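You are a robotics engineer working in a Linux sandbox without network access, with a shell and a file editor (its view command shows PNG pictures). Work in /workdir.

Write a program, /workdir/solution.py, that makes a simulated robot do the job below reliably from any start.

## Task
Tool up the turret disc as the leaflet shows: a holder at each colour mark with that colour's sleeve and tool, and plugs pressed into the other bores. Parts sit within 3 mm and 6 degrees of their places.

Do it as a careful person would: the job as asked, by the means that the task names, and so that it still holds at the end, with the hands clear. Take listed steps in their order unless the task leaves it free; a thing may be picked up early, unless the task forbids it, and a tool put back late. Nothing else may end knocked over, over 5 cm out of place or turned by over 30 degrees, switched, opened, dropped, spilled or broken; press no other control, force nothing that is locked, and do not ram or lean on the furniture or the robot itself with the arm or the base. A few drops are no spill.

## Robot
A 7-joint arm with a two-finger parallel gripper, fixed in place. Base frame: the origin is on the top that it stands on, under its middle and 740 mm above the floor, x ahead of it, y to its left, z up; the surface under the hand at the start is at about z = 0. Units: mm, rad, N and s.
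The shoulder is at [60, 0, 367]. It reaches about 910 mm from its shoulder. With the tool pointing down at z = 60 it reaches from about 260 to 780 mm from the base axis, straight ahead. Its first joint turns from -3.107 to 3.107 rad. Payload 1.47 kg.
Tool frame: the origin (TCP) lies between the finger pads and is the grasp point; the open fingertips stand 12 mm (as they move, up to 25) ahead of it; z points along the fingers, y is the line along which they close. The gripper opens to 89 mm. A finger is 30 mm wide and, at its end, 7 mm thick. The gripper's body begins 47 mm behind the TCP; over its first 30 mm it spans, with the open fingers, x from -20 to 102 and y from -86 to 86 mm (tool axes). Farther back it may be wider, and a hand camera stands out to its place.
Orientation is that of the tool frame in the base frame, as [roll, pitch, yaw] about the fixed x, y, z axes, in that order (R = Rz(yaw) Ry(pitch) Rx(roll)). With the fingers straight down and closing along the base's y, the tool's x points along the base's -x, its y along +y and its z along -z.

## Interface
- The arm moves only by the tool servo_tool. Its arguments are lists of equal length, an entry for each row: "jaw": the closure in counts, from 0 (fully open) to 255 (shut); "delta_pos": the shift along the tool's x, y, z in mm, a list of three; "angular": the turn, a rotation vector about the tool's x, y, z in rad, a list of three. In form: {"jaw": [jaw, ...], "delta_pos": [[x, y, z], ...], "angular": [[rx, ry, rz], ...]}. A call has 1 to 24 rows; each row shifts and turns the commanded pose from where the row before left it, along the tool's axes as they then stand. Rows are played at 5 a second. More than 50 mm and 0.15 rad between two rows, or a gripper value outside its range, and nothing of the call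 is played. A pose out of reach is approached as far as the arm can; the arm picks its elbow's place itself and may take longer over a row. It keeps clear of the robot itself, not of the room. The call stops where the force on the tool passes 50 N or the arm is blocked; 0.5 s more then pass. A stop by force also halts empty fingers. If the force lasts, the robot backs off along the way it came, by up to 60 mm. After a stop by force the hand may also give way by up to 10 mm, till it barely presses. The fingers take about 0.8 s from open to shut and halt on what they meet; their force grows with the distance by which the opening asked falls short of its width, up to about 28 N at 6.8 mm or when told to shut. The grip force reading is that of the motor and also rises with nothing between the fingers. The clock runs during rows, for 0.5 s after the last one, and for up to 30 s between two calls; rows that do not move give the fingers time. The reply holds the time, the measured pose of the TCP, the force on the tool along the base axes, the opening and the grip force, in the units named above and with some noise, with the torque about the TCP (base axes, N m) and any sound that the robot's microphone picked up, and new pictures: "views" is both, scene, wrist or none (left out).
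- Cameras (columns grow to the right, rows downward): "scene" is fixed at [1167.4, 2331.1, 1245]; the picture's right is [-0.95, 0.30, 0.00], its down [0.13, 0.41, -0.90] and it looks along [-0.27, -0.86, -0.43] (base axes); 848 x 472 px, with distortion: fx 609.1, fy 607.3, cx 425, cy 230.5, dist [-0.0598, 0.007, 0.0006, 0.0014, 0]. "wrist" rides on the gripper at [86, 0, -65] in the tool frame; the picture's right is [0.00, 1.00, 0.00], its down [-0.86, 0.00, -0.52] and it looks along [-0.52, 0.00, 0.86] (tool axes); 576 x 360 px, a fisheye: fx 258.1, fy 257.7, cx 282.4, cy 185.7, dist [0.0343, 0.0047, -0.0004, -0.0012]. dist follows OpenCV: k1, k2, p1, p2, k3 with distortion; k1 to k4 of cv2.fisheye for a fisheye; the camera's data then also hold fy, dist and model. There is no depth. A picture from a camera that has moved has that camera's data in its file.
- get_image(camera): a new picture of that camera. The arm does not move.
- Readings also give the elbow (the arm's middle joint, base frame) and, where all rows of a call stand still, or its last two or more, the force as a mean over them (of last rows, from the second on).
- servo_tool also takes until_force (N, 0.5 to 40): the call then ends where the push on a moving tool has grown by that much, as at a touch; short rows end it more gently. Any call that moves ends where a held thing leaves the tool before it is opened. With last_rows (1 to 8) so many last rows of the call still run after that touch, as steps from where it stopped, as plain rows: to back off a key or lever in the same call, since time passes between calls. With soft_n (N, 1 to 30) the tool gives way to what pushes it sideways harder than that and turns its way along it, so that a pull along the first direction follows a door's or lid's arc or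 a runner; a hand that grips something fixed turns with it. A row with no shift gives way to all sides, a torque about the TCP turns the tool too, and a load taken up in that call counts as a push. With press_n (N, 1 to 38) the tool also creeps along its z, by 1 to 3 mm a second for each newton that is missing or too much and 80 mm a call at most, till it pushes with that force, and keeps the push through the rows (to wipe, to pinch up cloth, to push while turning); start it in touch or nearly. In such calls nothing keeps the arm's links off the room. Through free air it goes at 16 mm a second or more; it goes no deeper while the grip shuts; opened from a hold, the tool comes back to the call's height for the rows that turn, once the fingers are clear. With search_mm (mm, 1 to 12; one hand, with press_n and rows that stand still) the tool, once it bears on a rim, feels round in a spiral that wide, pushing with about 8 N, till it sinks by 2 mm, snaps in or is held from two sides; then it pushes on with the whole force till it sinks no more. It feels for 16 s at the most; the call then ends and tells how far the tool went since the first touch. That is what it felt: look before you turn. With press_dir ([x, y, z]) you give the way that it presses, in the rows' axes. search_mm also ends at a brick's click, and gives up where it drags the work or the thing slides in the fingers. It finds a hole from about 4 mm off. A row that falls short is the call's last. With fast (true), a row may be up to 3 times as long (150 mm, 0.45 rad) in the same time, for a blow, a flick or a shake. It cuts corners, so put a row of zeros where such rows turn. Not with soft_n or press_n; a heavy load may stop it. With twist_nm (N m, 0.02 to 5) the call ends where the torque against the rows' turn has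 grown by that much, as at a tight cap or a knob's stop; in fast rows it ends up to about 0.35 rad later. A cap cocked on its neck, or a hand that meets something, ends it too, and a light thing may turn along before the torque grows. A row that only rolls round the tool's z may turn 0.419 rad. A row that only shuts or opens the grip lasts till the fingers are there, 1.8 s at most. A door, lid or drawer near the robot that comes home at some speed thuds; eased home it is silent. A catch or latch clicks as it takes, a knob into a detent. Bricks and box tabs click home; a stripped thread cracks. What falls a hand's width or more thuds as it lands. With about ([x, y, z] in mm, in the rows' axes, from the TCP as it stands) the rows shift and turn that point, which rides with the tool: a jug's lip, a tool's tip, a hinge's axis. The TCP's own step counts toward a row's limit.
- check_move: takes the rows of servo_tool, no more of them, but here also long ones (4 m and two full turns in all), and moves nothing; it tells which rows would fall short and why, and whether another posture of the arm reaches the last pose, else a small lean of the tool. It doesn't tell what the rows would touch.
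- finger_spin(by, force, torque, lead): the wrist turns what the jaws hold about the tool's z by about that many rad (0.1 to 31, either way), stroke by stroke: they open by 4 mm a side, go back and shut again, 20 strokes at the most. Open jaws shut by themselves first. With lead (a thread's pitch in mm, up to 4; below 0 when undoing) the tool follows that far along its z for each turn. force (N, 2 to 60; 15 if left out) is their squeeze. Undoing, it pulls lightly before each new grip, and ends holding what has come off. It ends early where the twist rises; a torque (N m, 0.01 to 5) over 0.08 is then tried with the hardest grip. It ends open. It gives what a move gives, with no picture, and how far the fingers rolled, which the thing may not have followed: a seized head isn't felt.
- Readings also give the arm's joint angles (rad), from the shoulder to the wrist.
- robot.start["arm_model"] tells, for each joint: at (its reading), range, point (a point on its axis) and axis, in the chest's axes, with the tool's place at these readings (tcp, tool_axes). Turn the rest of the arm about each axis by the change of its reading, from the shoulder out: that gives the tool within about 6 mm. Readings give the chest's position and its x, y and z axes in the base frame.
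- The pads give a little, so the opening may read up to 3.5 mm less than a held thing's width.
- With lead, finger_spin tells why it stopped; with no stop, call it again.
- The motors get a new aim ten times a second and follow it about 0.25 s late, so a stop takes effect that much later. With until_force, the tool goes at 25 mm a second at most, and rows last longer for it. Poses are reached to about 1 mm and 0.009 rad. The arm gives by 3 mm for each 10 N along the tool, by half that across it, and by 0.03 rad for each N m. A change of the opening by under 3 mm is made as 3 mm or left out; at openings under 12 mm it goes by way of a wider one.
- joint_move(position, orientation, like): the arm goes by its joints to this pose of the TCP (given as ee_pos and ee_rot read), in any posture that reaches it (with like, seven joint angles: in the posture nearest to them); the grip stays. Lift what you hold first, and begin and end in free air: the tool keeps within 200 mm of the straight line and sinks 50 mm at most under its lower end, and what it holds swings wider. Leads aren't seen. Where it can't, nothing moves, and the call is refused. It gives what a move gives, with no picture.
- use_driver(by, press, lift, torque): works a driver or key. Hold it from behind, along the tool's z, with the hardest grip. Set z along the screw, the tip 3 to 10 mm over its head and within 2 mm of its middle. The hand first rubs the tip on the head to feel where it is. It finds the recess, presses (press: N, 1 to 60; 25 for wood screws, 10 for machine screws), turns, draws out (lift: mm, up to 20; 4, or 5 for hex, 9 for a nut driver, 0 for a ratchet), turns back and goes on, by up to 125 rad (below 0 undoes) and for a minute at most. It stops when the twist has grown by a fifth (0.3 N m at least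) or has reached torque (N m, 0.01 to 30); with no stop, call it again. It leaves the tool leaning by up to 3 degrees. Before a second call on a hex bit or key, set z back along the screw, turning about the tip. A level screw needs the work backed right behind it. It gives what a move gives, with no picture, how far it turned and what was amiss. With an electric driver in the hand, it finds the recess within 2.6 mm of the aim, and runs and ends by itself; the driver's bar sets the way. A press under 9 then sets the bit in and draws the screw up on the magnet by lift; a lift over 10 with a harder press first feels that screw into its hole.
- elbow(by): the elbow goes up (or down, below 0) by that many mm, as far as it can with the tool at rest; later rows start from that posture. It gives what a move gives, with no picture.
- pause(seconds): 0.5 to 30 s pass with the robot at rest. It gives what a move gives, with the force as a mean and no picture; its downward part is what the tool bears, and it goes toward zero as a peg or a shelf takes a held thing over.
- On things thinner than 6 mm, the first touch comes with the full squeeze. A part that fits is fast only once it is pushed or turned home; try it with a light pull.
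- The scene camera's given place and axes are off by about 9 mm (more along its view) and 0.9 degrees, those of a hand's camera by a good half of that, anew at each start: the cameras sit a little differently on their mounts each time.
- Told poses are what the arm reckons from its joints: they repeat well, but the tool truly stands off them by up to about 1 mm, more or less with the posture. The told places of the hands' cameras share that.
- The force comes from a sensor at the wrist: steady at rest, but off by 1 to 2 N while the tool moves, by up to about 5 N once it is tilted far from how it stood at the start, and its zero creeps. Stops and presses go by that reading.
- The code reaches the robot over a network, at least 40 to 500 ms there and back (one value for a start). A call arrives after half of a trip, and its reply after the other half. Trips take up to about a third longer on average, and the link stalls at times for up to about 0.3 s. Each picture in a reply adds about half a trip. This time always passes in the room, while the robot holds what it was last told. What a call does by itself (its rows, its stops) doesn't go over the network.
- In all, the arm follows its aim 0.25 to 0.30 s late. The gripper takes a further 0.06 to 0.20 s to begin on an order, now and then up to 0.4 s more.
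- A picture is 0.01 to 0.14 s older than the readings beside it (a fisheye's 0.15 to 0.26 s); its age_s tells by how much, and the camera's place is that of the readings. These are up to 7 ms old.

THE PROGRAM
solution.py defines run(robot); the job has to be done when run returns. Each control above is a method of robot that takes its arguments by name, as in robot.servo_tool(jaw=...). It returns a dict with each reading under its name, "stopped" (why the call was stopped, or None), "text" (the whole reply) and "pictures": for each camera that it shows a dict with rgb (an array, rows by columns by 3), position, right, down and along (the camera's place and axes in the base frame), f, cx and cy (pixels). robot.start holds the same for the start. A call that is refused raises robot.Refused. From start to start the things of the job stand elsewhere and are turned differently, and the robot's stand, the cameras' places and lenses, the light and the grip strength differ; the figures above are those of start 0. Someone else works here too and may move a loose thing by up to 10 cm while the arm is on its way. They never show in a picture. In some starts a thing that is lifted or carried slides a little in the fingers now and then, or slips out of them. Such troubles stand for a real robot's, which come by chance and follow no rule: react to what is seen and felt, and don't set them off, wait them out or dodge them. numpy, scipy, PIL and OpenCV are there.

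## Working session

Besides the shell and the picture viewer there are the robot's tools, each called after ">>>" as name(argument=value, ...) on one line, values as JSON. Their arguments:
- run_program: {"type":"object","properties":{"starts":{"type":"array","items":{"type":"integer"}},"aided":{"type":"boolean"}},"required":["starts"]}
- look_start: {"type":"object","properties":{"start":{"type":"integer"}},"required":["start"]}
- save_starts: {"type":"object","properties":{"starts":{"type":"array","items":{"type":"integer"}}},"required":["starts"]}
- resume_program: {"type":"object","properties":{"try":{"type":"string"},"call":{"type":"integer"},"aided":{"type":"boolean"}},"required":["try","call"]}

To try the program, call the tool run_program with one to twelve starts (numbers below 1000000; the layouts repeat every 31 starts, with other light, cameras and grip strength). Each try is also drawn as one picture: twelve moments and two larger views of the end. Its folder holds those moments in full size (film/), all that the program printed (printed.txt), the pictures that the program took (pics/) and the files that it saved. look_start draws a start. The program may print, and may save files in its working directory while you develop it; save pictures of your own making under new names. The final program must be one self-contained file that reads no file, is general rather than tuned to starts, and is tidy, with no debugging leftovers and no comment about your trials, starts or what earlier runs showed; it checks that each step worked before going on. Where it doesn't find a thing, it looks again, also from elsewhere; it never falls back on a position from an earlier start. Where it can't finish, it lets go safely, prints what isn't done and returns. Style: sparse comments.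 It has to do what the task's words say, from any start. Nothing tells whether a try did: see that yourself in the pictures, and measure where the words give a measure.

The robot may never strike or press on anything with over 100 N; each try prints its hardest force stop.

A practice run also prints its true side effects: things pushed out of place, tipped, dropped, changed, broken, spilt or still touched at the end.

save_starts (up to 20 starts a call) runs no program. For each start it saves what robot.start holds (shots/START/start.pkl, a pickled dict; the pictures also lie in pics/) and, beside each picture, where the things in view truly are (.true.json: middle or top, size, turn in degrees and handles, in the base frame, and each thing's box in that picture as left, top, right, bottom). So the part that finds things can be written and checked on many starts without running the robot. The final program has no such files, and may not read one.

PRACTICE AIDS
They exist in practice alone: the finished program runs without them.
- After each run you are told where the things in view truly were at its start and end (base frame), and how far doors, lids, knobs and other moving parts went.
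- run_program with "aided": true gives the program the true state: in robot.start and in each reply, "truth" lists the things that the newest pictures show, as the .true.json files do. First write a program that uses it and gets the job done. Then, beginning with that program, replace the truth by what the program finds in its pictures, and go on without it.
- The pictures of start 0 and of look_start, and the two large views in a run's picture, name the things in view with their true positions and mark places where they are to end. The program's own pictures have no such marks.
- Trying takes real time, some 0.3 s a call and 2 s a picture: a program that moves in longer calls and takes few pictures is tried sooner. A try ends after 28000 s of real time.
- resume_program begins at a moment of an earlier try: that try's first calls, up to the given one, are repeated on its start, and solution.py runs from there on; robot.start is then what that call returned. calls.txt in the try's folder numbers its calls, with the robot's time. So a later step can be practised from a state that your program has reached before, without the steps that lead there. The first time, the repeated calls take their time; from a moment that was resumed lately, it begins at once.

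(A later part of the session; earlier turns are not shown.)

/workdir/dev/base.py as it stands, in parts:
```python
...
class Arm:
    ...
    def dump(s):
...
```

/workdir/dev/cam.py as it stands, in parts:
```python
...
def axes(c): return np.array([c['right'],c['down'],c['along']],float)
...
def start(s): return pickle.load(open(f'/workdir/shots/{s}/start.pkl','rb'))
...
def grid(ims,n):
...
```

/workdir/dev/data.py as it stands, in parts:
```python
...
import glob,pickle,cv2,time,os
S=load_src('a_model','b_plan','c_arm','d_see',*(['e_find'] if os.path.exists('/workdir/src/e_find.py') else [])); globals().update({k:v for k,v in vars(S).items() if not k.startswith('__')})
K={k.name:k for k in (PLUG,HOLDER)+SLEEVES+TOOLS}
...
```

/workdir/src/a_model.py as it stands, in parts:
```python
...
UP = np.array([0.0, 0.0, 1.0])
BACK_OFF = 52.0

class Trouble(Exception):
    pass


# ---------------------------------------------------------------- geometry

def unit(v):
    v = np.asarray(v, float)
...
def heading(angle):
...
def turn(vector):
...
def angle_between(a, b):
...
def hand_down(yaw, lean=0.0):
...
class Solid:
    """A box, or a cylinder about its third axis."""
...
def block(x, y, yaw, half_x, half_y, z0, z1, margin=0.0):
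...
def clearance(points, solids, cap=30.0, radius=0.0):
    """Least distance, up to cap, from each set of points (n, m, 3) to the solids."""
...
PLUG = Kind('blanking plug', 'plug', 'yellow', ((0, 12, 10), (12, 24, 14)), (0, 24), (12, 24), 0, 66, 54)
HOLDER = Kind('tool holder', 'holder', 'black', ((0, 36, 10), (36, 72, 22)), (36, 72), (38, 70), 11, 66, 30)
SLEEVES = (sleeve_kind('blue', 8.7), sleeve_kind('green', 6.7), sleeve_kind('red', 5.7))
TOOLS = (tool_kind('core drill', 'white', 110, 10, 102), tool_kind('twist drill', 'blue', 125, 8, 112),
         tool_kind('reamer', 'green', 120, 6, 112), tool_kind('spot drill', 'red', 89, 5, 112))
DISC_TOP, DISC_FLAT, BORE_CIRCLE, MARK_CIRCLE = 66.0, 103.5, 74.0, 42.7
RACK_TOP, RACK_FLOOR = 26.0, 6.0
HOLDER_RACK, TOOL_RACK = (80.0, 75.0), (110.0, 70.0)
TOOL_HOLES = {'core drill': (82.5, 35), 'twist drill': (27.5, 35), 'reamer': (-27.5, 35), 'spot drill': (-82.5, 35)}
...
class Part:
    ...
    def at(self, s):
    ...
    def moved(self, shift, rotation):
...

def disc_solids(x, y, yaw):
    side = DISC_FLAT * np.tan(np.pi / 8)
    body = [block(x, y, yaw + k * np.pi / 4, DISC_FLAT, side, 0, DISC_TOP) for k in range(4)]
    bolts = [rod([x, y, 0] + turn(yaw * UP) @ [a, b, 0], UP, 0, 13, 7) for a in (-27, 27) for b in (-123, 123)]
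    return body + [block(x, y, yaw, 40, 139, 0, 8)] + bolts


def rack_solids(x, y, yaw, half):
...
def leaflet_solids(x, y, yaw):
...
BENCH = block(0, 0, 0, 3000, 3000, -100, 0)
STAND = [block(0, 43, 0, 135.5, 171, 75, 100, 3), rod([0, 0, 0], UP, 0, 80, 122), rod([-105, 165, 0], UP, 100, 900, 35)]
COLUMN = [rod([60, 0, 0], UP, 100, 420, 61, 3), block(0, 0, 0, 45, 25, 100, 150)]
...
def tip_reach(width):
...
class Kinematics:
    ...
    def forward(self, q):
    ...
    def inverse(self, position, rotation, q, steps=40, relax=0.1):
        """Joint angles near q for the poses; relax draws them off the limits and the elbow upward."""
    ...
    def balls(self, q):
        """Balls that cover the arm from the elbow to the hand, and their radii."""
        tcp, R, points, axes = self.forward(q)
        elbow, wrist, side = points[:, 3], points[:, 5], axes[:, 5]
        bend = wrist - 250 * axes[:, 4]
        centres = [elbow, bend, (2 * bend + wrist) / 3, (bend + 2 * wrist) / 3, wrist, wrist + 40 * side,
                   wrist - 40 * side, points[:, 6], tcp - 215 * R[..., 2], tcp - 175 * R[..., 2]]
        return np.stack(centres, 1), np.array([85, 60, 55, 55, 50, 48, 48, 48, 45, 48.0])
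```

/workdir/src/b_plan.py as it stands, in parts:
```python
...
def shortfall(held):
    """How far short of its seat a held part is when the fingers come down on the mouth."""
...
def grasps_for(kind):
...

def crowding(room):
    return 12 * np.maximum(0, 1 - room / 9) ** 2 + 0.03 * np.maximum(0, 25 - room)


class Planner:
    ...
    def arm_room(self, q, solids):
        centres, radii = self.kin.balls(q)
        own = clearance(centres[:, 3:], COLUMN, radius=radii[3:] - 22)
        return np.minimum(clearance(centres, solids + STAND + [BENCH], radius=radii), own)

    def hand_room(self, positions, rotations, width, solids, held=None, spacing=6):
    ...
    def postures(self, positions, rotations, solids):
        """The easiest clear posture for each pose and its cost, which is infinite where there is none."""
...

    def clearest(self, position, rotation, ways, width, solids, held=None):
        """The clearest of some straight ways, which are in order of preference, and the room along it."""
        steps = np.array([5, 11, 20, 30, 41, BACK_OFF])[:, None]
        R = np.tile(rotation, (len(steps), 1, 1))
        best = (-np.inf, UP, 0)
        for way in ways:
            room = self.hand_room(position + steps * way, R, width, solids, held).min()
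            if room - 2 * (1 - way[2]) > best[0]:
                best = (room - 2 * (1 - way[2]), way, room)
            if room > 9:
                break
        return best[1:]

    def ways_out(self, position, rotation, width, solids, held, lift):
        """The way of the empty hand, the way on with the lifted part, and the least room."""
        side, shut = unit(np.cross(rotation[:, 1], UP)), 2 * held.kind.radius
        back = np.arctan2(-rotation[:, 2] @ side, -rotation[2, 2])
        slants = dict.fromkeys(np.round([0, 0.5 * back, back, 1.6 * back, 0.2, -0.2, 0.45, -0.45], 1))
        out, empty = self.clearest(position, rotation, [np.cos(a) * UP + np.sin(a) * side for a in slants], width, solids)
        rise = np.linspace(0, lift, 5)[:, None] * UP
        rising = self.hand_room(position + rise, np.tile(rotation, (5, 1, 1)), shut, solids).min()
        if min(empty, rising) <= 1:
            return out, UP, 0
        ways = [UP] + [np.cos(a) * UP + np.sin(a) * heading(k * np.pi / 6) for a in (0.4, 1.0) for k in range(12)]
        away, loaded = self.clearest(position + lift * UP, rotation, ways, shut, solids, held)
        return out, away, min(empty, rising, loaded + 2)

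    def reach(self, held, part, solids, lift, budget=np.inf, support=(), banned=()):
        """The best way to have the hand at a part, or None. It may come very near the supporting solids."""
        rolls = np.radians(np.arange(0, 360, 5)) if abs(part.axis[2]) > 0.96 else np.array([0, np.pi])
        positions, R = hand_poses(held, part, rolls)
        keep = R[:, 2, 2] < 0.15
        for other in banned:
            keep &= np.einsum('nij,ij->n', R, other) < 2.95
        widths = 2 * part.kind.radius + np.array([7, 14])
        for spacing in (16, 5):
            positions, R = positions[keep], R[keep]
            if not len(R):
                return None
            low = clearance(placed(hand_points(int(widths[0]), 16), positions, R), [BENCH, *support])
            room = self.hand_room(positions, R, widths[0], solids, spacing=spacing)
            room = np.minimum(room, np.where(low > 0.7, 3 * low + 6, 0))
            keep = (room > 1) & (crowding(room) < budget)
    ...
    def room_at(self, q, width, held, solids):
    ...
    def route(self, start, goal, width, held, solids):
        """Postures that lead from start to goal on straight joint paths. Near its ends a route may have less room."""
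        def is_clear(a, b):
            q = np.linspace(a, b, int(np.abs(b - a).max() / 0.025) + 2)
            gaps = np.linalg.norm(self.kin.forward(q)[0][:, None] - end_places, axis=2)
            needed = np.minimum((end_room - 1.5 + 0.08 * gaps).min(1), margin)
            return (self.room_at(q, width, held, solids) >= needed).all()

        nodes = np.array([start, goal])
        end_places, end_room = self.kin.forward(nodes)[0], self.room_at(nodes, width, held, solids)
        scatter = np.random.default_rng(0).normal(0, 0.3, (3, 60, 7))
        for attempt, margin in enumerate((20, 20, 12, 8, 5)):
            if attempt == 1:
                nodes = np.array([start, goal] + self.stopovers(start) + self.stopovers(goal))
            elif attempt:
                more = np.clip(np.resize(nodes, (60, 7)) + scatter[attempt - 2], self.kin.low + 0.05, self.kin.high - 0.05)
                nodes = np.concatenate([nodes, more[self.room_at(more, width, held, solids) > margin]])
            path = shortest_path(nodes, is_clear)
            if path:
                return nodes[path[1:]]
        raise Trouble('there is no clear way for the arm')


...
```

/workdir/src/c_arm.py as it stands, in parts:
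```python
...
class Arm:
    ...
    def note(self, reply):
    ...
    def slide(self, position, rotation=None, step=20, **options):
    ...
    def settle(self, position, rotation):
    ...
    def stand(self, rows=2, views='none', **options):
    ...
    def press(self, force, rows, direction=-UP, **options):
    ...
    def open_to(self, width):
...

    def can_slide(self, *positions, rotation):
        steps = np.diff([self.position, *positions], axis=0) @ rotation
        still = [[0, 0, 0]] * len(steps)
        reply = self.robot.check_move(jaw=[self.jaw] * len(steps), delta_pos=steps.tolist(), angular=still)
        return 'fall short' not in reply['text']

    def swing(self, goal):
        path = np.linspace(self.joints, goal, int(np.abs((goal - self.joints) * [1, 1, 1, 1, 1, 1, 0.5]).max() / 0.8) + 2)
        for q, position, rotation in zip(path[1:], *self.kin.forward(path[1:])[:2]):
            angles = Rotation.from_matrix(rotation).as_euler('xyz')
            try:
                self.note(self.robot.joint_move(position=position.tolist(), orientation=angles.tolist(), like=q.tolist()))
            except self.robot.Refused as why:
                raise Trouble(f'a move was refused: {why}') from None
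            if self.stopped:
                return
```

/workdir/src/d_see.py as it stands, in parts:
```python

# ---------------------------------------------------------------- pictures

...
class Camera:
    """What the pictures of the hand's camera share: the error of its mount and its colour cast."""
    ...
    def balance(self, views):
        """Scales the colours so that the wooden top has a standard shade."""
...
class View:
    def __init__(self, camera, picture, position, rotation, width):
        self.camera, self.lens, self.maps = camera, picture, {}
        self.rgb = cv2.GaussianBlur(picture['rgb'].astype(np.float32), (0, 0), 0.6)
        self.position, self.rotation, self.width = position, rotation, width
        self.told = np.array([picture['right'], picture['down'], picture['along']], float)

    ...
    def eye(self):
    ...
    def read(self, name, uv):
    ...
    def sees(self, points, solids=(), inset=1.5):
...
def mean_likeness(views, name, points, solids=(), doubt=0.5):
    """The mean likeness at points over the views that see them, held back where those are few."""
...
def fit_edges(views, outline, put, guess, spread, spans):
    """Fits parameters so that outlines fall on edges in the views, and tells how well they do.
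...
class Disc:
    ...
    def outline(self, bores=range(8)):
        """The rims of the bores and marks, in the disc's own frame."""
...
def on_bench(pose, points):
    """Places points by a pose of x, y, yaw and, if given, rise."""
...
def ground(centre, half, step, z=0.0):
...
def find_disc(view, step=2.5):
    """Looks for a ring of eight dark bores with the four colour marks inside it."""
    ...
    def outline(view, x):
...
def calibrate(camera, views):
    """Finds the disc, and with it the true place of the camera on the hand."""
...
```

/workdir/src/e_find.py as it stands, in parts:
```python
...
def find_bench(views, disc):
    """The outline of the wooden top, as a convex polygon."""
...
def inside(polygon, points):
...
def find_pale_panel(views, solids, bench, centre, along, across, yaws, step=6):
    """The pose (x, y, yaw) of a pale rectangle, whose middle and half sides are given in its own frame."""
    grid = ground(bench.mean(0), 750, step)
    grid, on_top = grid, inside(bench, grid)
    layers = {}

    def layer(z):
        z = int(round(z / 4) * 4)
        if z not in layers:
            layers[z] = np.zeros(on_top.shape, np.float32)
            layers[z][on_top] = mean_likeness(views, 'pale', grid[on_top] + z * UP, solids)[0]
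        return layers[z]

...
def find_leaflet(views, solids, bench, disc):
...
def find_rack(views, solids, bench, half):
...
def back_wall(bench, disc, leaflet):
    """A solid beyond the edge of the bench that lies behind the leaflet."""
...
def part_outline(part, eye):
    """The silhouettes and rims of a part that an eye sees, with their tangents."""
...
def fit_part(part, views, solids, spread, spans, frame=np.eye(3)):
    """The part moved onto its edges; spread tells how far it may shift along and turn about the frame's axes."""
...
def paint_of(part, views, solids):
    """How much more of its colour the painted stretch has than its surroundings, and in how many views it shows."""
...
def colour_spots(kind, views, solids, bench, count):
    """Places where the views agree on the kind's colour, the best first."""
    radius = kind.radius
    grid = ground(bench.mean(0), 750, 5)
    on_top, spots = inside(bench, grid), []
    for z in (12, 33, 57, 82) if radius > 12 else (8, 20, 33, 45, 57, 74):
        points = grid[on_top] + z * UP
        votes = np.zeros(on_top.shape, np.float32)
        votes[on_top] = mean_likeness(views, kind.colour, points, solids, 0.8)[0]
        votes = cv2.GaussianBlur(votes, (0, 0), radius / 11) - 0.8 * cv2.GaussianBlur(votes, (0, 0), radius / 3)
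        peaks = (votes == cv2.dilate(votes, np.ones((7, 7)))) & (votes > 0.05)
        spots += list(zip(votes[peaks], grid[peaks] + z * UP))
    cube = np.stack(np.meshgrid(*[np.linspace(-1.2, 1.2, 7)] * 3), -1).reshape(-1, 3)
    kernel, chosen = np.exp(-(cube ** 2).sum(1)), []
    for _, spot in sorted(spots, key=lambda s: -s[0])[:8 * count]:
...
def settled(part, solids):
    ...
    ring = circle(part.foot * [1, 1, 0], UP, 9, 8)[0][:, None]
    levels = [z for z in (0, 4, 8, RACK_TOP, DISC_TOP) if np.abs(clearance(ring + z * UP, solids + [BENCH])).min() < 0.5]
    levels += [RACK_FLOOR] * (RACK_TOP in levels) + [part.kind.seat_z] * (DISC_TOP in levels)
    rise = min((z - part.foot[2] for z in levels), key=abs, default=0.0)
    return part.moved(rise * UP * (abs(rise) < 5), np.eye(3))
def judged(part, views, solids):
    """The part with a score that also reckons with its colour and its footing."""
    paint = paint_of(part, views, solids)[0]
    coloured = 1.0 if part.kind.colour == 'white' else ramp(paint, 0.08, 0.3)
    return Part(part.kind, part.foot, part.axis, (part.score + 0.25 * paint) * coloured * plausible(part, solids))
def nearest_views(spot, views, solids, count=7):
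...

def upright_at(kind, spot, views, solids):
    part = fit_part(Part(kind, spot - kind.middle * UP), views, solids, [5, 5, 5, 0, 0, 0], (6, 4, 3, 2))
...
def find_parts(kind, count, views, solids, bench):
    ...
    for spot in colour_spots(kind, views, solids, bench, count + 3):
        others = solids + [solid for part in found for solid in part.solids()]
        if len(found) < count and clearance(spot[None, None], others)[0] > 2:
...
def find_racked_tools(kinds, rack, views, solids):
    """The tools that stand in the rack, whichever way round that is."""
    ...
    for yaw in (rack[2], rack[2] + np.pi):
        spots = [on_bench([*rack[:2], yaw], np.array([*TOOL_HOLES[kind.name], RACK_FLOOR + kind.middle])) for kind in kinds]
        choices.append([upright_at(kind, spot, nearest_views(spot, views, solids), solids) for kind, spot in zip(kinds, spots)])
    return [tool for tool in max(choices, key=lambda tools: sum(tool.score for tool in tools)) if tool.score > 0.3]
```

View /workdir/dev/v.png

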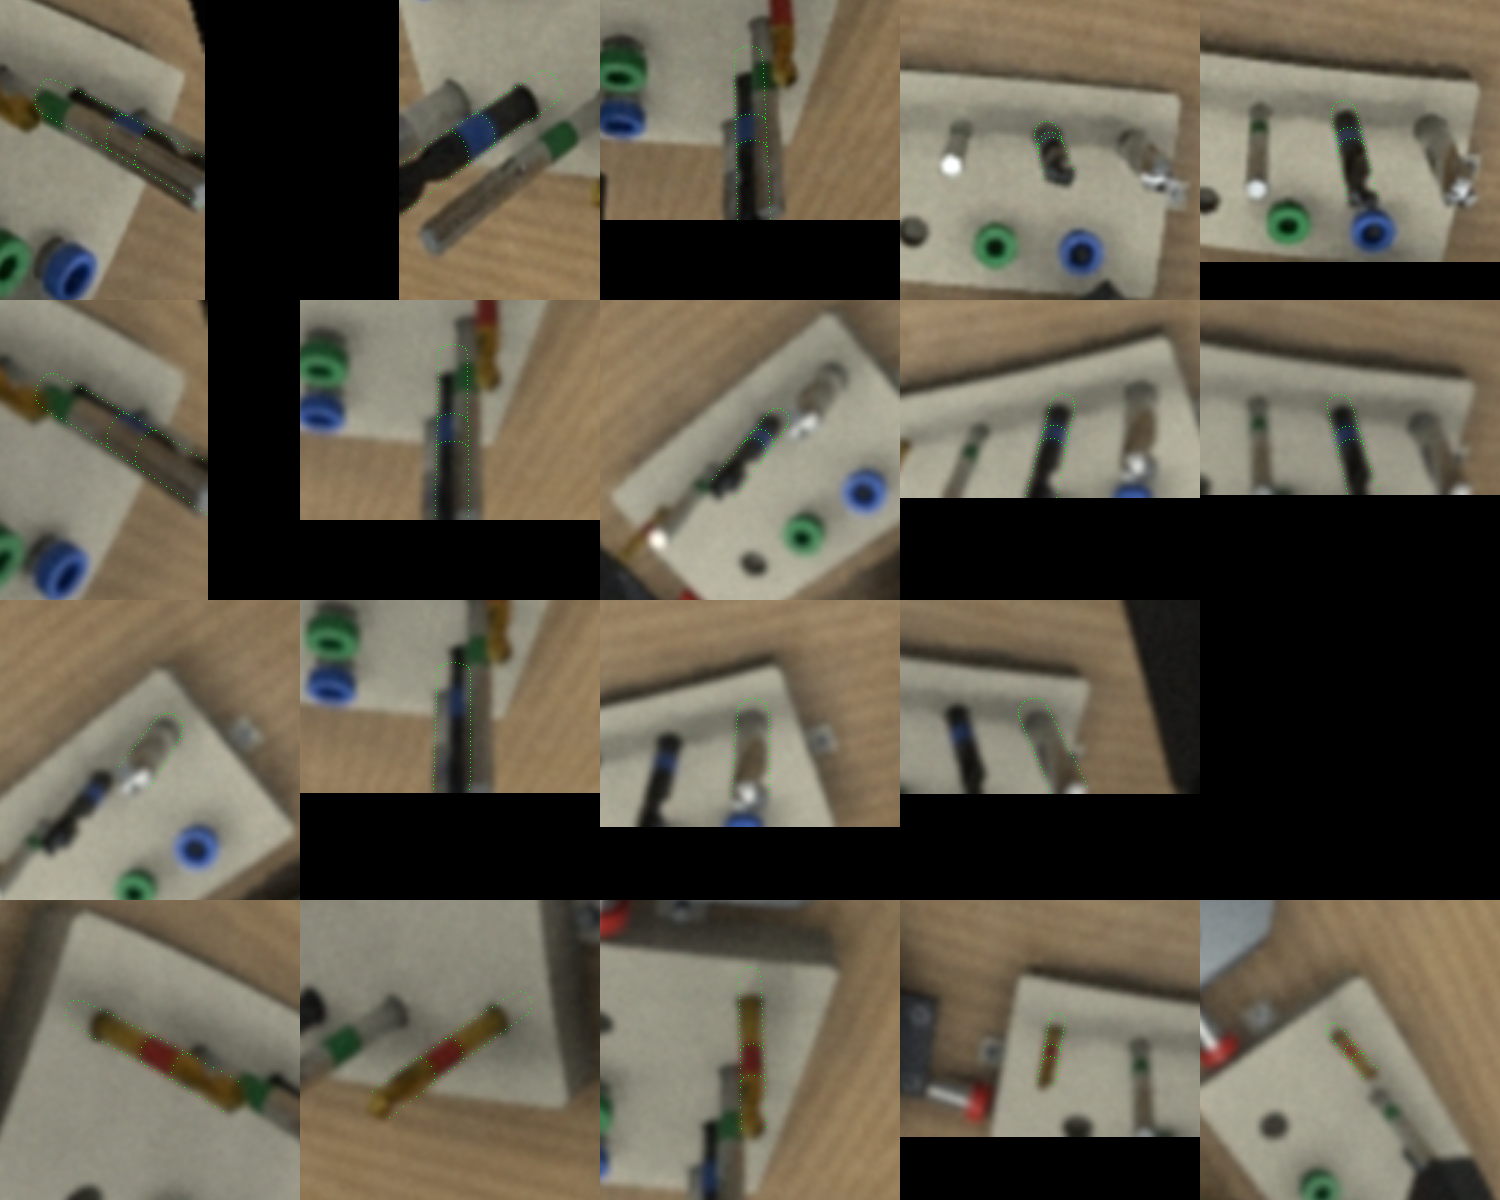

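```bash
cd /workdir && python3 - <<'E'
def edit(p,*pairs):
    s=open(p).read()
    for a,b in pairs:
        assert s.count(a)==1,(p,a,s.count(a))
        s=s.replace(a,b)
    open(p,'w').write(s)
edit('src/e_find.py',
("""    levels = [z for z in (0, 4, 8, RACK_TOP, DISC_TOP) if np.abs(clearance(ring + z * UP, solids + [BENCH])).min() < 0.5]
""","""    levels = [z for z in (0, 4, 8, RACK_TOP, DISC_TOP)
              if np.abs(clearance(ring + (z + 1) * UP, solids + [BENCH]) - 1).min() < 0.1]
"""),
("1.0 if part.kind.colour == 'white' else","1.0 if part.kind.group == 'tool' else"),
("""        points = grid[on_top] + z * UP
        votes = np.zeros(on_top.shape, np.float32)
        votes[on_top] = mean_likeness(views, kind.colour, points, solids, 0.8)[0]
""","""        votes = np.zeros(on_top.shape, np.float32)
        votes[on_top] = mean_likeness(views, kind.colour, grid[on_top] + z * UP, doubt=0.8)[0]
        likely = votes > 0.04
        votes[likely] = mean_likeness(views, kind.colour, grid[likely] + z * UP, solids, 0.8)[0]
"""),
("    grid = ground(bench.mean(0), 750, 5)\n    on_top, spots","    grid = ground(bench.mean(0), 800, 5)\n    on_top, spots"),
("    grid, on_top = grid, inside(bench, grid)\n    layers = {}","    on_top, layers = inside(bench, grid), {}"),
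("""        spots = [on_bench([*rack[:2], yaw], np.array([*TOOL_HOLES[kind.name], RACK_FLOOR + kind.middle])) for kind in kinds]
        choices.append([upright_at(kind, spot, nearest_views(spot, views, solids), solids) for kind, spot in zip(kinds, spots)])
    return [tool for tool in max(choices, key=lambda tools: sum(tool.score for tool in tools)) if tool.score > 0.3]
""","""        guesses = [Part(kind, on_bench([*rack[:2], yaw], np.array([*TOOL_HOLES[kind.name], RACK_FLOOR]))) for kind in kinds]
        choices.append([])
        for guess in guesses:
            others = solids + solids_of(guesses, guess)
            choices[-1].append(refit(guess, nearest_views(guess.head, views, others), others))
    return [tool for tool in max(choices, key=lambda tools: sum(tool.score for tool in tools)) if tool.score > 0.4]
"""),
("""def upright_at(kind""","""def refit(part, views, solids):
    \"\"\"A part that should be within a few millimetres of where it was.\"\"\"
    spread = [2.5, 2.5, 0, 0, 0, 0] if part.upright else [2.5, 2.5, 0.7, 0.03, 0.03, 0.12]
    return judged(fit_part(part, views, solids, spread, (7, 5, 3, 2, 2)), views, solids)


def upright_at(kind"""),
("""        others = solids + [solid for part in found for solid in part.solids()]""","""        others = solids + solids_of(found)"""),
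)
open('src/e_find.py','a').write('''

# ---------------------------------------------------------------- close work

def held_in_view(view, held):
    """A held part, in the tool frame, as a view shows it. It can only have slid or turned between the pads."""
    def fit(guess, shift, tilt, spans):
        part = fit_part(guess.moved(view.position, view.rotation), [view], (), [shift, 0.4, shift, 0.004, tilt, 0.004],
                        spans, view.rotation)
        part.score += 0.25 * paint_of(part, [view], ())[0]
        return in_tool(part, view.position, view.rotation)

    best = fit(held, 0.7, 0.012, (5, 3, 2, 2))
    if best.score < 0.8:
        pivot = held.at(np.clip((15 * UP - held.foot) @ held.axis, *held.kind.grip))
        guesses = [held.moved(pivot - R @ pivot + [x, 0, z], R) for x in (-4, 0, 4) for z in (-4, 0, 4, 8, 13, 19)
                   for R in turn(np.outer([-0.3, -0.12, 0, 0.12, 0.3], [0, 1, 0]))]
        guesses = sorted((fit(guess, 2, 0.06, (7, 4)) for guess in guesses), key=lambda part: -part.score)
        slid = max((fit(guess, 2, 0.06, (3, 2, 2)) for guess in guesses[:5]), key=lambda part: part.score)
        if slid.score > best.score + 0.1:
            best = slid
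    return best


def drift_in_view(view, disc, seated, solids, spot):
    """How far from its reckoned place a spot on the disc appears, going by the rims and the seated parts."""
    taken = {bore for _, bore in seated}
    rims, tangents = disc.outline([k for k in range(8) if k not in taken])
    pieces = [(on_bench(disc.pose, rims), tangents @ turn(disc.pose[2] * UP).T)]
    pieces += [part_outline(part, view.eye) for part in seated.values()]
    points, tangents = (np.concatenate(column) for column in zip(*pieces))
    seen = view.sees(points, solids)
    x, score = fit_edges([view], lambda *_: (points[seen] - spot, tangents[seen]), lambda x, p: spot + on_bench(x, p),
                         np.zeros(4), [1.5, 1.5, 0.006, 0.8], (5, 3, 2, 2))
    return x[[0, 1, 3]] * (score > 0.3)
''')
edit('src/a_model.py',
("""def disc_solids(""","""def solids_of(parts, *without):
    return [solid for part in parts if part not in without for solid in part.solids(0.5)]


def in_tool(part, position, rotation):
    return part.moved(-position @ rotation, rotation.T)


def disc_solids("""),
("""        centres = [elbow, bend,""","""        centres = [elbow + 45 * axes[:, 3], elbow - 45 * axes[:, 3], bend,"""),
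("np.array([85, 60, 55,","np.array([68, 68, 60, 55,"),
)
edit('src/b_plan.py',
("clearance(centres[:, 3:], COLUMN, radius=radii[3:] - 22)","clearance(centres[:, 4:], COLUMN, radius=radii[4:] - 22)"),
("else np.array([0, np.pi])","else np.radians([-90, 90])"),
("""def crowding(room):""","""def nearest_pose(held, part, rotation):
    \"\"\"The pose of the hand, turned least from rotation, that puts a held part where part is.\"\"\"
    axis = rotation @ held.axis
    R = turn(unit(np.cross(axis, part.axis)) * angle_between(axis, part.axis)) @ rotation
    return part.head - R @ held.head, R


def crowding(room):"""),
("""    def clearest(self, position, rotation, ways, width, solids, held=None):""","""    def clearest(self, position, rotation, ways, width, solids, held=None, left=None):"""),
("""            room = self.hand_room(position + steps * way, R, width, solids, held).min()
""","""            room = self.hand_room(position + steps * way, R, width, solids, held).min()
            if left is not None:
                gaps = self.hand_room(position + steps * way, R, width, left.solids())
                room = min(room, 3 * gaps.min(), gaps[-1])
"""),
("""        out, empty = self.clearest(position, rotation, [np.cos(a) * UP + np.sin(a) * side for a in slants], width, solids)
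""","""        ways = [np.cos(a) * UP + np.sin(a) * side for a in slants]
        out, empty = self.clearest(position, rotation, ways, width, solids, left=held.moved(position, rotation))
"""),
("budget=np.inf, support=(), banned=()):","budget=np.inf, support=()):"),
("""        for other in banned:
            keep &= np.einsum('nij,ij->n', R, other) < 2.95
""",""),
("""            gaps = np.linalg.norm(self.kin.forward(q)[0][:, None] - end_places, axis=2)
            needed = np.minimum((end_room - 1.5 + 0.08 * gaps).min(1), margin)
            return (self.room_at(q, width, held, solids) >= needed).all()
""","""            places = self.kin.forward(q)[0]
            gaps = places[:, None] - end_places
            needed = np.minimum((end_room - 1.5 + 0.08 * np.linalg.norm(gaps, axis=2)).min(1), margin)
            floor = np.minimum((end_places[:, 2] - 15 + np.hypot(gaps[..., 0], gaps[..., 1])).min(1), cruise)
            return (margin < 20 or (places[:, 2] > floor).all()) and (self.room_at(q, width, held, solids) >= needed).all()
"""),
("""        nodes = np.array([start, goal])
""","""        nodes, cruise = np.array([start, goal]), 125 + (0 if held is None else max(held.foot[2], 0))
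"""),
)
s=open('src/c_arm.py').read()
s=s[:s.index('    def can_slide')]+'''    def swing(self, goal):
        """Follows the straight joint path, by rows of the servo where a joint move is refused."""
        path = np.linspace(self.joints, goal, int(np.abs((goal - self.joints) * [1, 1, 1, 1, 1, 1, 0.5]).max() / 0.8) + 2)
        for before, q in zip(path, path[1:]):
            positions, rotations = self.kin.forward(np.linspace(before, q, 6)[1:])[:2]
            angles = Rotation.from_matrix(rotations[-1]).as_euler('xyz')
            try:
                self.note(self.robot.joint_move(position=positions[-1].tolist(), orientation=angles.tolist(), like=q.tolist()))
            except self.robot.Refused:
                for position, rotation in zip(positions, rotations):
                    self.slide(position, rotation)
                    self.expect_at(position, 8)
            self.expect_at(positions[-1], 8)

    def expect_at(self, position, tolerance):
        if np.linalg.norm(position - self.position) > tolerance:
            raise Trouble(f'the hand did not get there ({self.stopped or "out of reach"})')
'''
open('src/c_arm.py','w').write(s)
E
cat > src/f_job.py <<'E'


# ---------------------------------------------------------------- the job

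ENTRY_GAP = 8.0
TRIES_PER_STEP = 6


@dataclass
class Move:
    part: Part
    held: Part
    pick: Reach
    target: Part
    put: Reach
    cost: float


def lift_for(part, solids):
    """How far a part has to rise to be free of what it stands in or on."""
    lifts = np.arange(6.0, 60.0, 4.0)
    free = clearance(part.points() + lifts[:, None, None] * UP, solids) > min(4, part.kind.radius)
    return lifts[free.argmax()]


class Job:
    def __init__(self, robot):
        self.arm, self.camera = Arm(robot), Camera()
        self.planner = Planner(self.arm.kin)
        self.pivot = self.arm.kin.points[0] * [1, 1, 0]
        self.fixtures = [Solid(robot.start['pictures']['scene']['position'], np.eye(3), [70, 70, 70])]
        self.unknown = [block(0, 0, 0, 2000, 2000, 0, 270)]
        self.disc = self.bench = self.tool_rack = self.held = None
        self.body, self.steps, self.loose, self.seated = [], [], [], {}

    # ------------------------------------------------------------ what is where

    def solids(self, *without):
        return self.fixtures + self.unknown + solids_of(self.loose + list(self.seated.values()), *without)

    def screens(self, *without):
        """What may hide things from the camera."""
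        held = [] if self.held is None else self.held.moved(self.arm.position, self.arm.rotation).solids()
        return [solid for solid in self.solids(*without) if solid not in self.unknown] + STAND + COLUMN + held

    def undone(self):
        return [step for step in self.steps if step not in self.seated]

    def seat(self, step):
        kind, bore = step
        return Part(kind, self.disc.spot(bore, z=kind.seat_z))

    def socket(self, step):
        """The seated parts that take the part of a step."""
        return [part for (kind, bore), part in self.seated.items() if bore == step[1] and kind != step[0]]

    # ------------------------------------------------------------ looking

    def look(self):
        arm = self.arm
        arm.stand(2, 'wrist')
        return View(self.camera, arm.reply['pictures']['wrist'], arm.position, arm.rotation, arm.width)

    def views_from(self, stations):
        """A view from each station that can be reached; a station is a list of poses of which the first clear one is taken."""
        views, solids = [], self.solids()
        for poses in stations:
            positions, rotations = (np.array(column) for column in zip(*poses))
            joints, cost = self.planner.postures(positions, rotations, solids)
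            clear = np.isfinite(cost) & (self.planner.hand_room(positions, rotations, 89, solids) > 22)
            if clear.any():
                try:
                    self.travel(joints[clear.argmax()])
                except NoWay:
                    continue
                if self.arm.jaw:
                    self.arm.open_to(89)
                views.append(self.look())
        return views

    def ring(self, bearings, radius, height, lean):
        return [[(self.pivot + height * UP + radius * heading(b), hand_down(b, np.radians(lean)))] for b in bearings]

    def around(self, spot, heights, angles=(-135, -45, 45, 135)):
        yaws = self.bearing(spot) + np.radians(angles)
        return [[(np.array([*spot[:2], z]) - 15 * heading(yaw), hand_down(yaw)) for z in heights] for yaw in yaws]

    def bearing(self, spot):
        return np.arctan2(spot[1] - self.pivot[1], spot[0] - self.pivot[0])

    def far_views(self, offset=0.0):
        ahead = self.bearing(self.disc.pose) + offset
        inner = self.ring(ahead + np.radians([-90, -45, 0, 45, 90]), 370, 420, 15)
        return self.views_from(inner + self.ring(ahead + np.radians([70, 42, 14, -14, -42, -70]), 480, 390, 35))

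    def disc_views(self):
        return self.views_from(self.around(self.disc.pose, (190, 220, 250, 290, 330)))

    def explore(self):
        """Finds the disc, the fixtures and the parts."""
        arm = self.arm
        arm.slide(np.array([*arm.position[:2], max(arm.position[2], 400)]))
        views = [self.look()]
        for bearing in np.radians([-15, -60, 30, -105, 75, -150, None]):
            self.camera.balance(views)
            if find_disc(views[-1])[0] > 0.5 or bearing is None:
                break
            views += self.views_from(self.ring([bearing], 370, 420, 15))
        self.disc = calibrate(self.camera, views)
        views += self.far_views()
        self.camera.balance(views)
        self.disc = calibrate(self.camera, views)
        self.bench = find_bench(views, self.disc)
        leaflet, score = find_leaflet(views, disc_solids(*self.disc.pose) + STAND + COLUMN, self.bench, self.disc)
        if score > 0.3:
            self.fixtures += leaflet_solids(*leaflet) + [back_wall(self.bench, self.disc, leaflet)]
            self.unknown = [block(0, 0, 0, 2000, 2000, 0, 135)]
        views += self.disc_views()
        self.disc = calibrate(self.camera, views)
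        self.body = disc_solids(*self.disc.pose)
        self.fixtures += self.body
        for half in (TOOL_RACK, HOLDER_RACK):
            pose, score = find_rack(views, self.screens(), self.bench, half)
            if score < 0.35:
                raise Trouble('a rack is not to be seen')
            self.fixtures += rack_solids(*pose, half)
            self.tool_rack = pose if half == TOOL_RACK else self.tool_rack
        marks = self.disc.marks
        self.steps = ([(PLUG, k) for k in range(8) if k not in marks.values()] + [(HOLDER, k) for k in marks.values()]
                      + [(kind, marks[kind.colour]) for kind in SLEEVES + TOOLS])
        self.take_stock(views)
        self.unknown = []

    def find_loose(self, views):
        """Finds the parts that are still to be fitted, and tells whether it has found them all."""
        wanted = [kind for kind, _ in self.undone()]
        self.loose = []
        self.loose = find_racked_tools([k for k in TOOLS if k in wanted], self.tool_rack, views, self.screens())
        for kind in (HOLDER, PLUG) + SLEEVES + TOOLS:
            missing = wanted.count(kind) - sum(part.kind == kind for part in self.loose)
            if missing:
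                self.loose += find_parts(kind, missing, views, self.screens(), self.bench)
        return len(self.loose) == len(wanted)

    def take_stock(self, views):
        for offset in (0.3, None):
            if self.find_loose(views) or offset is None:
                break
            spots = [self.pivot + radius * heading(self.bearing(self.disc.pose) + angle)
                     for radius, angle in ((430, -0.9), (600, -0.5), (600, 0.5), (430, 0.9))]
            views = views + self.views_from([s for spot in spots for s in self.around(spot, (220, 270, 330), (-70, 70))])
        for step in self.undone():
            for part in self.loose:
                if part.kind == step[0] and part.upright and np.linalg.norm(part.foot - self.seat(step).foot) < 3:
                    self.loose.remove(part)
                    self.seated[step] = self.seat(step)
                    break

    def survey(self):
        views = self.far_views() + self.disc_views()
        self.review(views)
        self.take_stock(views)

    def review(self, views):
        """Strikes off seated parts that the views don't show in their places."""
        for step, part in list(self.seated.items()):
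            screens = self.screens(part)
            near = nearest_views(part.head + 0.3 * part.kind.radius * UP, views, screens)
            seen = refit(part, near, screens)
            if len(near) > 1 and (seen.score < 0.25 or np.linalg.norm(seen.foot - part.foot) > 4):
                del self.seated[step]

    # ------------------------------------------------------------ planning

    def plan_put(self, held, target, step, budget=np.inf):
        if step is None:
            return self.planner.reach(held, target.moved(UP, np.eye(3)), self.solids(), 6, budget)
        socket, kind, short = self.socket(step), target.kind, shortfall(held)
        support = solids_of(socket) if socket else self.body[:4]
        solids = [solid for solid in self.solids(*socket) if solid not in support]
        depth = kind.mouth_z - kind.seat_z - short
        if depth < 0.45 * (depth + short):
            return None
        return self.planner.reach(held, target.moved(short * UP, np.eye(3)), solids, depth + ENTRY_GAP, budget, support)

    def plan_move(self, part, targets, step, budget):
        """The cheapest grasp that serves both to pick a part up and to put it at one of the targets."""
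        solids, best = self.solids(part), None
        lift = lift_for(part, solids)
        for grasp in grasps_for(part.kind):
            if grasp.cost > budget - 3:
                break
            pick = self.planner.reach(grasp.held, part, solids, lift, budget - grasp.cost - 1)
            for target in targets if pick else ():
                put = self.plan_put(grasp.held, target, step, budget - grasp.cost - pick.cost)
                if put:
                    budget = grasp.cost + pick.cost + put.cost
                    best = Move(part, grasp.held, pick, target, put, budget)
                    break
        return best

    def resting_places(self, kind):
        """Poses in which a part can be left on a free patch of the bench: standing, if it can, and lying."""
        spots = ground(self.pivot, 600, 30).reshape(-1, 3)
        radius = np.linalg.norm(spots - self.pivot, axis=1)
        on_top = inside(self.bench, spots[:, None] + 110 * heading(np.arange(8) * np.pi / 4)).all(1)
        room = clearance(spots[:, None] + 10 * UP, self.solids() + STAND, 130)
        merit = np.where(on_top & (radius > 280), room - 0.2 * np.abs(radius - 450), -np.inf)
        standing, lying = [], []
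        for _ in range(2):
            spot = spots[merit.argmax()]
            merit[np.linalg.norm(spots - spot, axis=1) < 120] = -np.inf
            standing += [Part(kind, spot)] * (kind.group != 'tool')
            for axis in heading(self.bearing(spot) + np.radians([180, 90, -90])):
                lying.append(Part(kind, spot + kind.radius * UP - kind.length / 2 * axis, axis))
        return standing, lying

    # ------------------------------------------------------------ handling

    def travel(self, goal):
        for joints in self.planner.route(self.arm.joints, goal, self.arm.width, self.held, self.solids()):
            self.arm.swing(joints)
            self.expect_held()

    def go_to(self, position, reach):
        self.travel(self.arm.kin.inverse(position, reach.rotation, reach.joints[None], 20, 0)[0][0])

    def creep(self, position, rotation=None, force=8, tolerance=2.5):
        self.arm.slide(position, rotation, 5, until_force=force)
        self.expect_held()
        self.arm.expect_at(position, tolerance)

    def expect_held(self):
        if self.held is not None and abs(self.arm.width + 1 - 2 * self.held.kind.radius) > 4.5:
            kind, self.held = self.held.kind, None
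            raise Trouble(f'the {kind.name} is not in the fingers')

    def confirm(self, part, view):
        """The part as a close view shows it, if it and its neighbours are still where they were."""
        seen = refit(part, [view], self.screens(part))
        if seen.score < 0.36 or np.linalg.norm(seen.head - part.head) > 6 or angle_between(seen.axis, part.axis) > 0.25:
            raise Trouble(f'the {part.kind.name} is not where it was')
        return seen

    def expect_neighbours(self, part, view):
        for other in self.loose:
            if other is not part and other.kind.group != 'tool' and np.linalg.norm(other.head - part.head) < 230:
                paint, count = paint_of(other, [view], self.screens(other))
                if count and paint < 0.04:
                    raise Trouble(f'a {other.kind.name} is not where it was')

    def pick(self, move, wary):
        arm, reach = self.arm, move.pick
        self.go_to(reach.position + BACK_OFF * reach.out, reach)
        arm.open_to(reach.width)
        view = self.look()
        part = self.confirm(move.part, view)
        if wary:
            self.expect_neighbours(move.part, view)
        position, rotation = nearest_pose(move.held, part, reach.rotation)
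        try:
            arm.slide(position + (BACK_OFF - 6) * reach.out, rotation)
            self.creep(position, rotation, 6)
            self.loose[self.loose.index(move.part)] = part
            part = self.confirm(part, self.look())
            if abs((part.head - arm.position) @ arm.rotation[:, 1]) > 1:
                arm.settle(*nearest_pose(move.held, part, rotation))
            arm.open_to(0)
            held = in_tool(part, arm.position, arm.rotation)
            self.held = Part(part.kind, held.foot * [1, 0, 1], unit(held.axis * [1, 0, 1]))
            self.loose = [other for other in self.loose if np.linalg.norm(other.head - part.head) > 8]
            self.creep(arm.position + reach.lift * UP, force=20)
        except Trouble:
            self.leave(reach)
            raise
        self.creep(arm.position + BACK_OFF * reach.away, force=12, tolerance=4)

    def leave(self, reach):
        self.held = None
        self.arm.open_to(reach.width)
        self.creep(self.arm.position + BACK_OFF * reach.out, force=12, tolerance=15)

    def measure_held(self):
        view = self.look()
        self.expect_held()
        seen = held_in_view(view, self.held)
        if seen.score > 0.3:
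            self.held = seen
        return view

    def carry(self, move, step):
        """Brings the held part over its target, planning anew where it has slid in the fingers."""
        planned, reach = move.held, move.put
        for _ in range(4):
            self.go_to(reach.position + reach.lift * UP + BACK_OFF * reach.away, reach)
            view = self.measure_held()
            if np.linalg.norm(self.held.head - planned.head) < 2.5 and angle_between(self.held.axis, planned.axis) < 0.07:
                return reach, view
            planned, reach = self.held, self.plan_put(self.held, move.target, step)
            if reach is None:
                break
        raise Trouble(f'the {move.part.kind.name} sits badly in the fingers')

    def aim(self, step, view, gap):
        """The pose of the hand that holds the part a gap above its bore."""
        kind, bore = step
        mouth = self.disc.spot(bore, z=kind.mouth_z)
        mouth = mouth + drift_in_view(view, self.disc, self.seated, self.screens(), mouth)
        return nearest_pose(self.held, Part(kind, mouth + gap * UP), self.arm.rotation)

    def insert(self, step, view):
        arm, kind = self.arm, step[0]
        self.creep(*self.aim(step, view, ENTRY_GAP), force=6)
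        position, rotation = self.aim(step, self.measure_held(), 4)
        arm.settle(position, rotation)
        level, short = position[2] - 4, shortfall(self.held)
        depth = kind.mouth_z - kind.seat_z - short
        for _ in range(4):
            arm.slide(np.array([*arm.position[:2], level - depth - 3 * (short == 0)]), step=2.5, until_force=9)
            self.expect_held()
            sunk = level - arm.position[2]
            if sunk > depth - 2.5 or kind is PLUG and sunk > 3:
                break
            if sunk < 3:
                arm.press(10, 3, search_mm=4)
            else:
                arm.stand(5, soft_n=2)
        else:
            self.creep(position + ENTRY_GAP * UP, force=25, tolerance=6)
            raise Trouble(f'the {kind.name} does not go in')
        if kind is PLUG and short == 0:
            arm.press(18, 5)

    def press_home(self, step, force):
        """Presses on a part with the shut fingertips, and tells how far it then stands proud."""
        arm, part = self.arm, self.seat(step)
        pushed = Part(part.kind, (tip_reach(0) + part.kind.length) * UP, -UP)
        reach = self.planner.reach(pushed, part, self.solids(), 15)
        if reach is None:
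            raise Trouble(f'there is no room to press on the {part.kind.name}')
        self.loose.append(part)
        self.go_to(reach.position + BACK_OFF * UP, reach)
        self.loose.remove(part)
        arm.open_to(0)
        arm.slide(reach.position - 3 * UP, reach.rotation, 4, until_force=5)
        arm.press(force, 6)
        proud = arm.position[2] - reach.position[2]
        self.creep(reach.position + BACK_OFF * UP, force=30, tolerance=15)
        return proud

    def standing_proud(self, step):
        """How far a part stands above its seat, going by a picture."""
        view, seat = self.look(), self.seat(step)
        screens = self.screens()
        seat = seat.moved(drift_in_view(view, self.disc, self.seated, screens + seat.solids(), seat.head), np.eye(3))
        fits = [fit_part(seat.moved(rise * UP, np.eye(3)), [view], screens, [0.4, 0.4, 3, 0.01, 0.01, 0], (5, 3, 2))
                for rise in (0, 6, 12, 20)]
        fits = [judged(fit, [view], screens) for fit in fits]
        best = max(fits, key=lambda fit: fit.score + 0.08 * (fit is fits[0]))
        if best.score < 0.3:
            raise Trouble(f'the {seat.kind.name} is not in its place')
        return best.foot[2] - seat.foot[2]

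    def set_down(self, move):
        reach, _ = self.carry(move, None)
        position, rotation = nearest_pose(self.held, move.target, self.arm.rotation)
        self.creep(position + ENTRY_GAP * UP, rotation)
        self.arm.slide(position - 3 * UP, step=1.5, until_force=3)
        self.leave(reach)
        self.loose.append(move.target)

    def put_aside(self):
        standing, lying = self.resting_places(self.held.kind)
        for target in standing + lying:
            reach = self.plan_put(self.held, target, None)
            if reach:
                return self.set_down(Move(target, self.held, reach, target, reach, 0))
        raise Trouble(f'there is no place for the {self.held.kind.name}')

    def fit(self, step, wary):
        """Fits a part, or else shifts one to where it can be gripped better."""
        kind, move = step[0], None
        parts = sorted((part for part in self.loose if part.kind == kind), key=lambda part: not part.upright)
        if not parts:
            raise Trouble(f'no {kind.name} is to be seen')
        for part in parts:
            move = self.plan_move(part, [self.seat(step)], step, move.cost - 1 if move else 26) or move
        if move is None:
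            return self.shift(parts, wary)
        self.pick(move, wary)
        reach, view = self.carry(move, step)
        self.insert(step, view)
        self.leave(reach)
        if kind is PLUG or kind.group != 'tool' and self.standing_proud(step) > 2.5:
            if self.press_home(step, 28 if kind is PLUG else 10) > 2:
                raise Trouble(f'the {kind.name} does not go home')
        if self.standing_proud(step) > 4:
            raise Trouble(f'the {kind.name} stands proud')
        self.seated[step] = self.seat(step)

    def shift(self, parts, wary):
        for targets in self.resting_places(parts[0].kind):
            for part in parts if targets else ():
                move = self.plan_move(part, targets, None, 45)
                if move:
                    self.pick(move, wary)
                    self.set_down(move)
                    return None if move.target.upright else self.survey()
        raise Trouble(f'the {parts[0].kind.name} cannot be gripped where it is')

    def work(self):
        self.explore()
        tries = dict.fromkeys(self.steps, 0)
        while self.undone():
            step = self.undone()[0]
            tries[step] += 1
            if tries[step] > TRIES_PER_STEP:
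                raise Trouble(f'the {step[0].name} could not be fitted')
            try:
                self.fit(step, wary=tries[step] < 3)
                if not self.undone():
                    self.review(self.disc_views())
            except Trouble as why:
                print(f'Trying again: {why}.')
                if self.held is not None:
                    self.put_aside()
                self.survey()

    def stand_clear(self):
        if self.held is not None:
            self.put_aside()
        if self.disc is not None:
            self.views_from(self.ring([self.bearing(self.disc.pose)], 370, 420, 15))


def run(robot):
    job = Job(robot)
    for stage in (job.work, job.stand_clear):
        try:
            stage()
        except (Trouble, robot.Refused) as why:
            print(f'Stopped: {why}.')
    if job.steps and not job.undone():
        print('The disc is tooled up.')
    else:
        print('Not done:', ', '.join(f'{kind.name} in bore {bore + 1}' for kind, bore in job.undone()) or 'all steps')
E
python3 - <<'E'
def edit(p,*pairs):
    s=open(p).read()
    for a,b in pairs:
        assert s.count(a)==1,(p,a,s.count(a))
        s=s.replace(a,b)
    open(p,'w').write(s)
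edit('src/a_model.py',("class Trouble(Exception):\n    pass\n","class Trouble(Exception):\n    pass\n\n\nclass NoWay(Trouble):\n    pass\n"))
edit('src/b_plan.py',("raise Trouble('there is no clear way","raise NoWay('there is no clear way"))
edit('src/f_job.py',("""        for bearing in np.radians([-15, -60, 30, -105, 75, -150, None]):
            self.camera.balance(views)
            if find_disc(views[-1])[0] > 0.5 or bearing is None:
                break
            views += self.views_from(self.ring([bearing], 370, 420, 15))
""","""        for bearing in np.radians([-15, -60, 30, -105, 75, -150]):
            self.camera.balance(views)
            if find_disc(views[-1])[0] > 0.5:
                break
            views += self.views_from(self.ring([bearing], 370, 420, 15))
"""))
E
cat > dev/edit.py <<'E'
def edit(p,*pairs):
    p='/workdir/src/'+p+'.py'
    s=open(p).read()
    for a,b in pairs:
        assert s.count(a)==1,(p,a,s.count(a))
        s=s.replace(a,b)
    open(p,'w').write(s)
E
cat > dev/hook.py <<'E'


# DEV HOOKS
import pickle, time, traceback, functools
_log = open('log.txt', 'w'); _J = []; _views = []; _n = [0]; _t0 = time.time()
np.set_printoptions(suppress=True, linewidth=250, precision=1)
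def _say(*a):
    t = _J[0].arm.reply['time'] if _J else 0
    print('%4d %6.1f' % (_n[0], t), *a, file=_log, flush=True)
def _p(p):
    return 'None' if p is None else '%s f%s a%s s%.2f' % (p.kind.name, p.foot, np.array2string(p.axis, precision=3), p.score)
def _wrap(owner, name, after=None, before=None):
    f = getattr(owner, name) if not isinstance(owner, dict) else owner[name]
    def g(*a, **k):
        if before: before(*a, **k)
        t = time.time()
        try: r = f(*a, **k)
        except Trouble as e:
            _say('  !!', name, e); raise
        if after: after(r, time.time() - t, *a, **k)
        return r
    if isinstance(owner, dict): owner[name] = g
    else: setattr(owner, name, g)
_note = Arm.note
def _noted(self, reply):
    _note(self, reply)
    if _J: _n[0] += 1
    heard = [l for l in reply.get('text', '').split('\n') if l.startswith('heard') or 'short' in l]
    if self.stopped or heard: _say('    stop:', (self.stopped or '')[:110], heard, self.position, 'F', self.force, 'w', self.width)
Arm.note = _noted
_wrap(Job, '__init__', lambda r, dt, s, *a: _J.append(s))
def _looked(v, dt, s):
    _views.append(dict(n=_n[0], pic=v.lens, position=v.position, rotation=v.rotation, width=v.width, truth=s.arm.reply.get('truth'),
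                       held=s.held and (s.held.kind.name, s.held.foot, s.held.axis), seated=[(k.name, b) for k, b in s.seated],
                       loose=[(p.kind.name, p.foot, p.axis) for p in s.loose]))
    v.number = len(_views) - 1
_wrap(Job, 'look', _looked)
_wrap(Job, 'explore', lambda r, dt, s: _say('explored %.0fs' % dt, s.disc.pose, s.camera.mount[:3], np.degrees(s.camera.mount[3:])))
_wrap(Job, 'find_loose', lambda r, dt, s, v: _say('loose %.0fs' % dt, r, len(v), *['\n        ' + _p(p) for p in s.loose]))
_wrap(Job, 'fit', lambda r, dt, s, step, **k: _say('fit done %.0fs' % dt), lambda s, step, **k: _say('== STEP', step[0].name, step[1]))
def _r(r): return 'yaw %.0f tz %s w %.0f lift %.0f c %.1f q %s out %s away %s' % (np.degrees(np.arctan2(r.rotation[1, 0], r.rotation[0, 0])), r.rotation[:, 2], r.width, r.lift, r.cost, r.joints, r.out, r.away)
_wrap(Job, 'pick', before=lambda s, m, w: _say('pick', _p(m.part), '\n        held', _p(m.held), 'short %.1f cost %.1f' % (shortfall(m.held), m.cost), '\n        pick', _r(m.pick), '\n        put ', _r(m.put)))
_wrap(Job, 'plan_move', lambda r, dt, *a: dt > 5 and _say('  plan %.0fs' % dt, r and r.cost))
_wrap(globals(), 'refit', lambda r, dt, p, vs, so: len(vs) == 1 and _say('  refit v%d' % vs[0].number, p.kind.name, r.head - p.head, 'ang %.1f' % np.degrees(angle_between(r.axis, p.axis)), '%.2f' % r.score))
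_wrap(globals(), 'held_in_view', lambda r, dt, v, h: _say('  held v%d' % v.number, 'dfoot', r.foot - h.foot, 'dhead', r.head - h.head, 'ang %.1f' % np.degrees(np.cross(h.axis, r.axis)[1]), '%.2f' % r.score, 'w', v.width, '%.0fs' % dt))
_wrap(globals(), 'drift_in_view', lambda r, dt, v, *a: _say('  drift v%d' % v.number, r))
_wrap(Job, 'insert', lambda r, dt, s, step, v: _say('  inserted foot', s.held.moved(s.arm.position, s.arm.rotation).foot - s.seat(step).foot, 'F', s.arm.force))
_wrap(Job, 'press_home', lambda r, dt, *a: _say('  pressed, proud %.1f' % r))
_wrap(Job, 'standing_proud', lambda r, dt, *a: _say('  seen proud %.1f' % r))
_wrap(Job, 'review', lambda r, dt, s, v: _say('review', len(s.seated)))
_wrap(Job, 'survey', before=lambda s: _say('SURVEY'))
_wrap(Job, 'set_down', before=lambda s, m: _say('set down', _p(m.target)))
_wrap(Arm, 'press', lambda r, dt, s, *a, **k: _say('    press', a, k, s.position, 'F', s.force))
_wrap(Arm, 'swing', lambda r, dt, s, g: np.abs(s.joints - g).max() > 0.25 and _say('    swing off', s.joints, g))
_run = run
def run(robot):
    try: _run(robot)
    except BaseException:
        _say(traceback.format_exc()); raise
    finally:
        s = _J[0]; _say('END %.0fs' % (time.time() - _t0))
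        pickle.dump(dict(views=_views, mount=s.camera.mount, gain=s.camera.gain, disc=s.disc and (s.disc.pose, s.disc.marks), bench=s.bench, rack=s.tool_rack,
                         fixtures=[(f.centre, f.axes, f.half, f.round, f.margin) for f in s.fixtures], start={k: v for k, v in robot.start.items() if k != 'pictures'}), open('views.pkl', 'wb'))
E
cat > dev/build.sh <<'E'
#!/bin/sh
cd /workdir; cat src/a_model.py src/b_plan.py src/c_arm.py src/d_see.py src/e_find.py src/f_job.py > solution.py
[ "$1" = final ] || cat dev/hook.py >> solution.py
python3 -m py_compile solution.py && wc -l solution.py
E
chmod +x dev/build.sh; dev/build.sh; python3 -m pyflakes solution.py 2>&1 | head
```

```text
1711 solution.py
python3.13: No module named pyflakes
```

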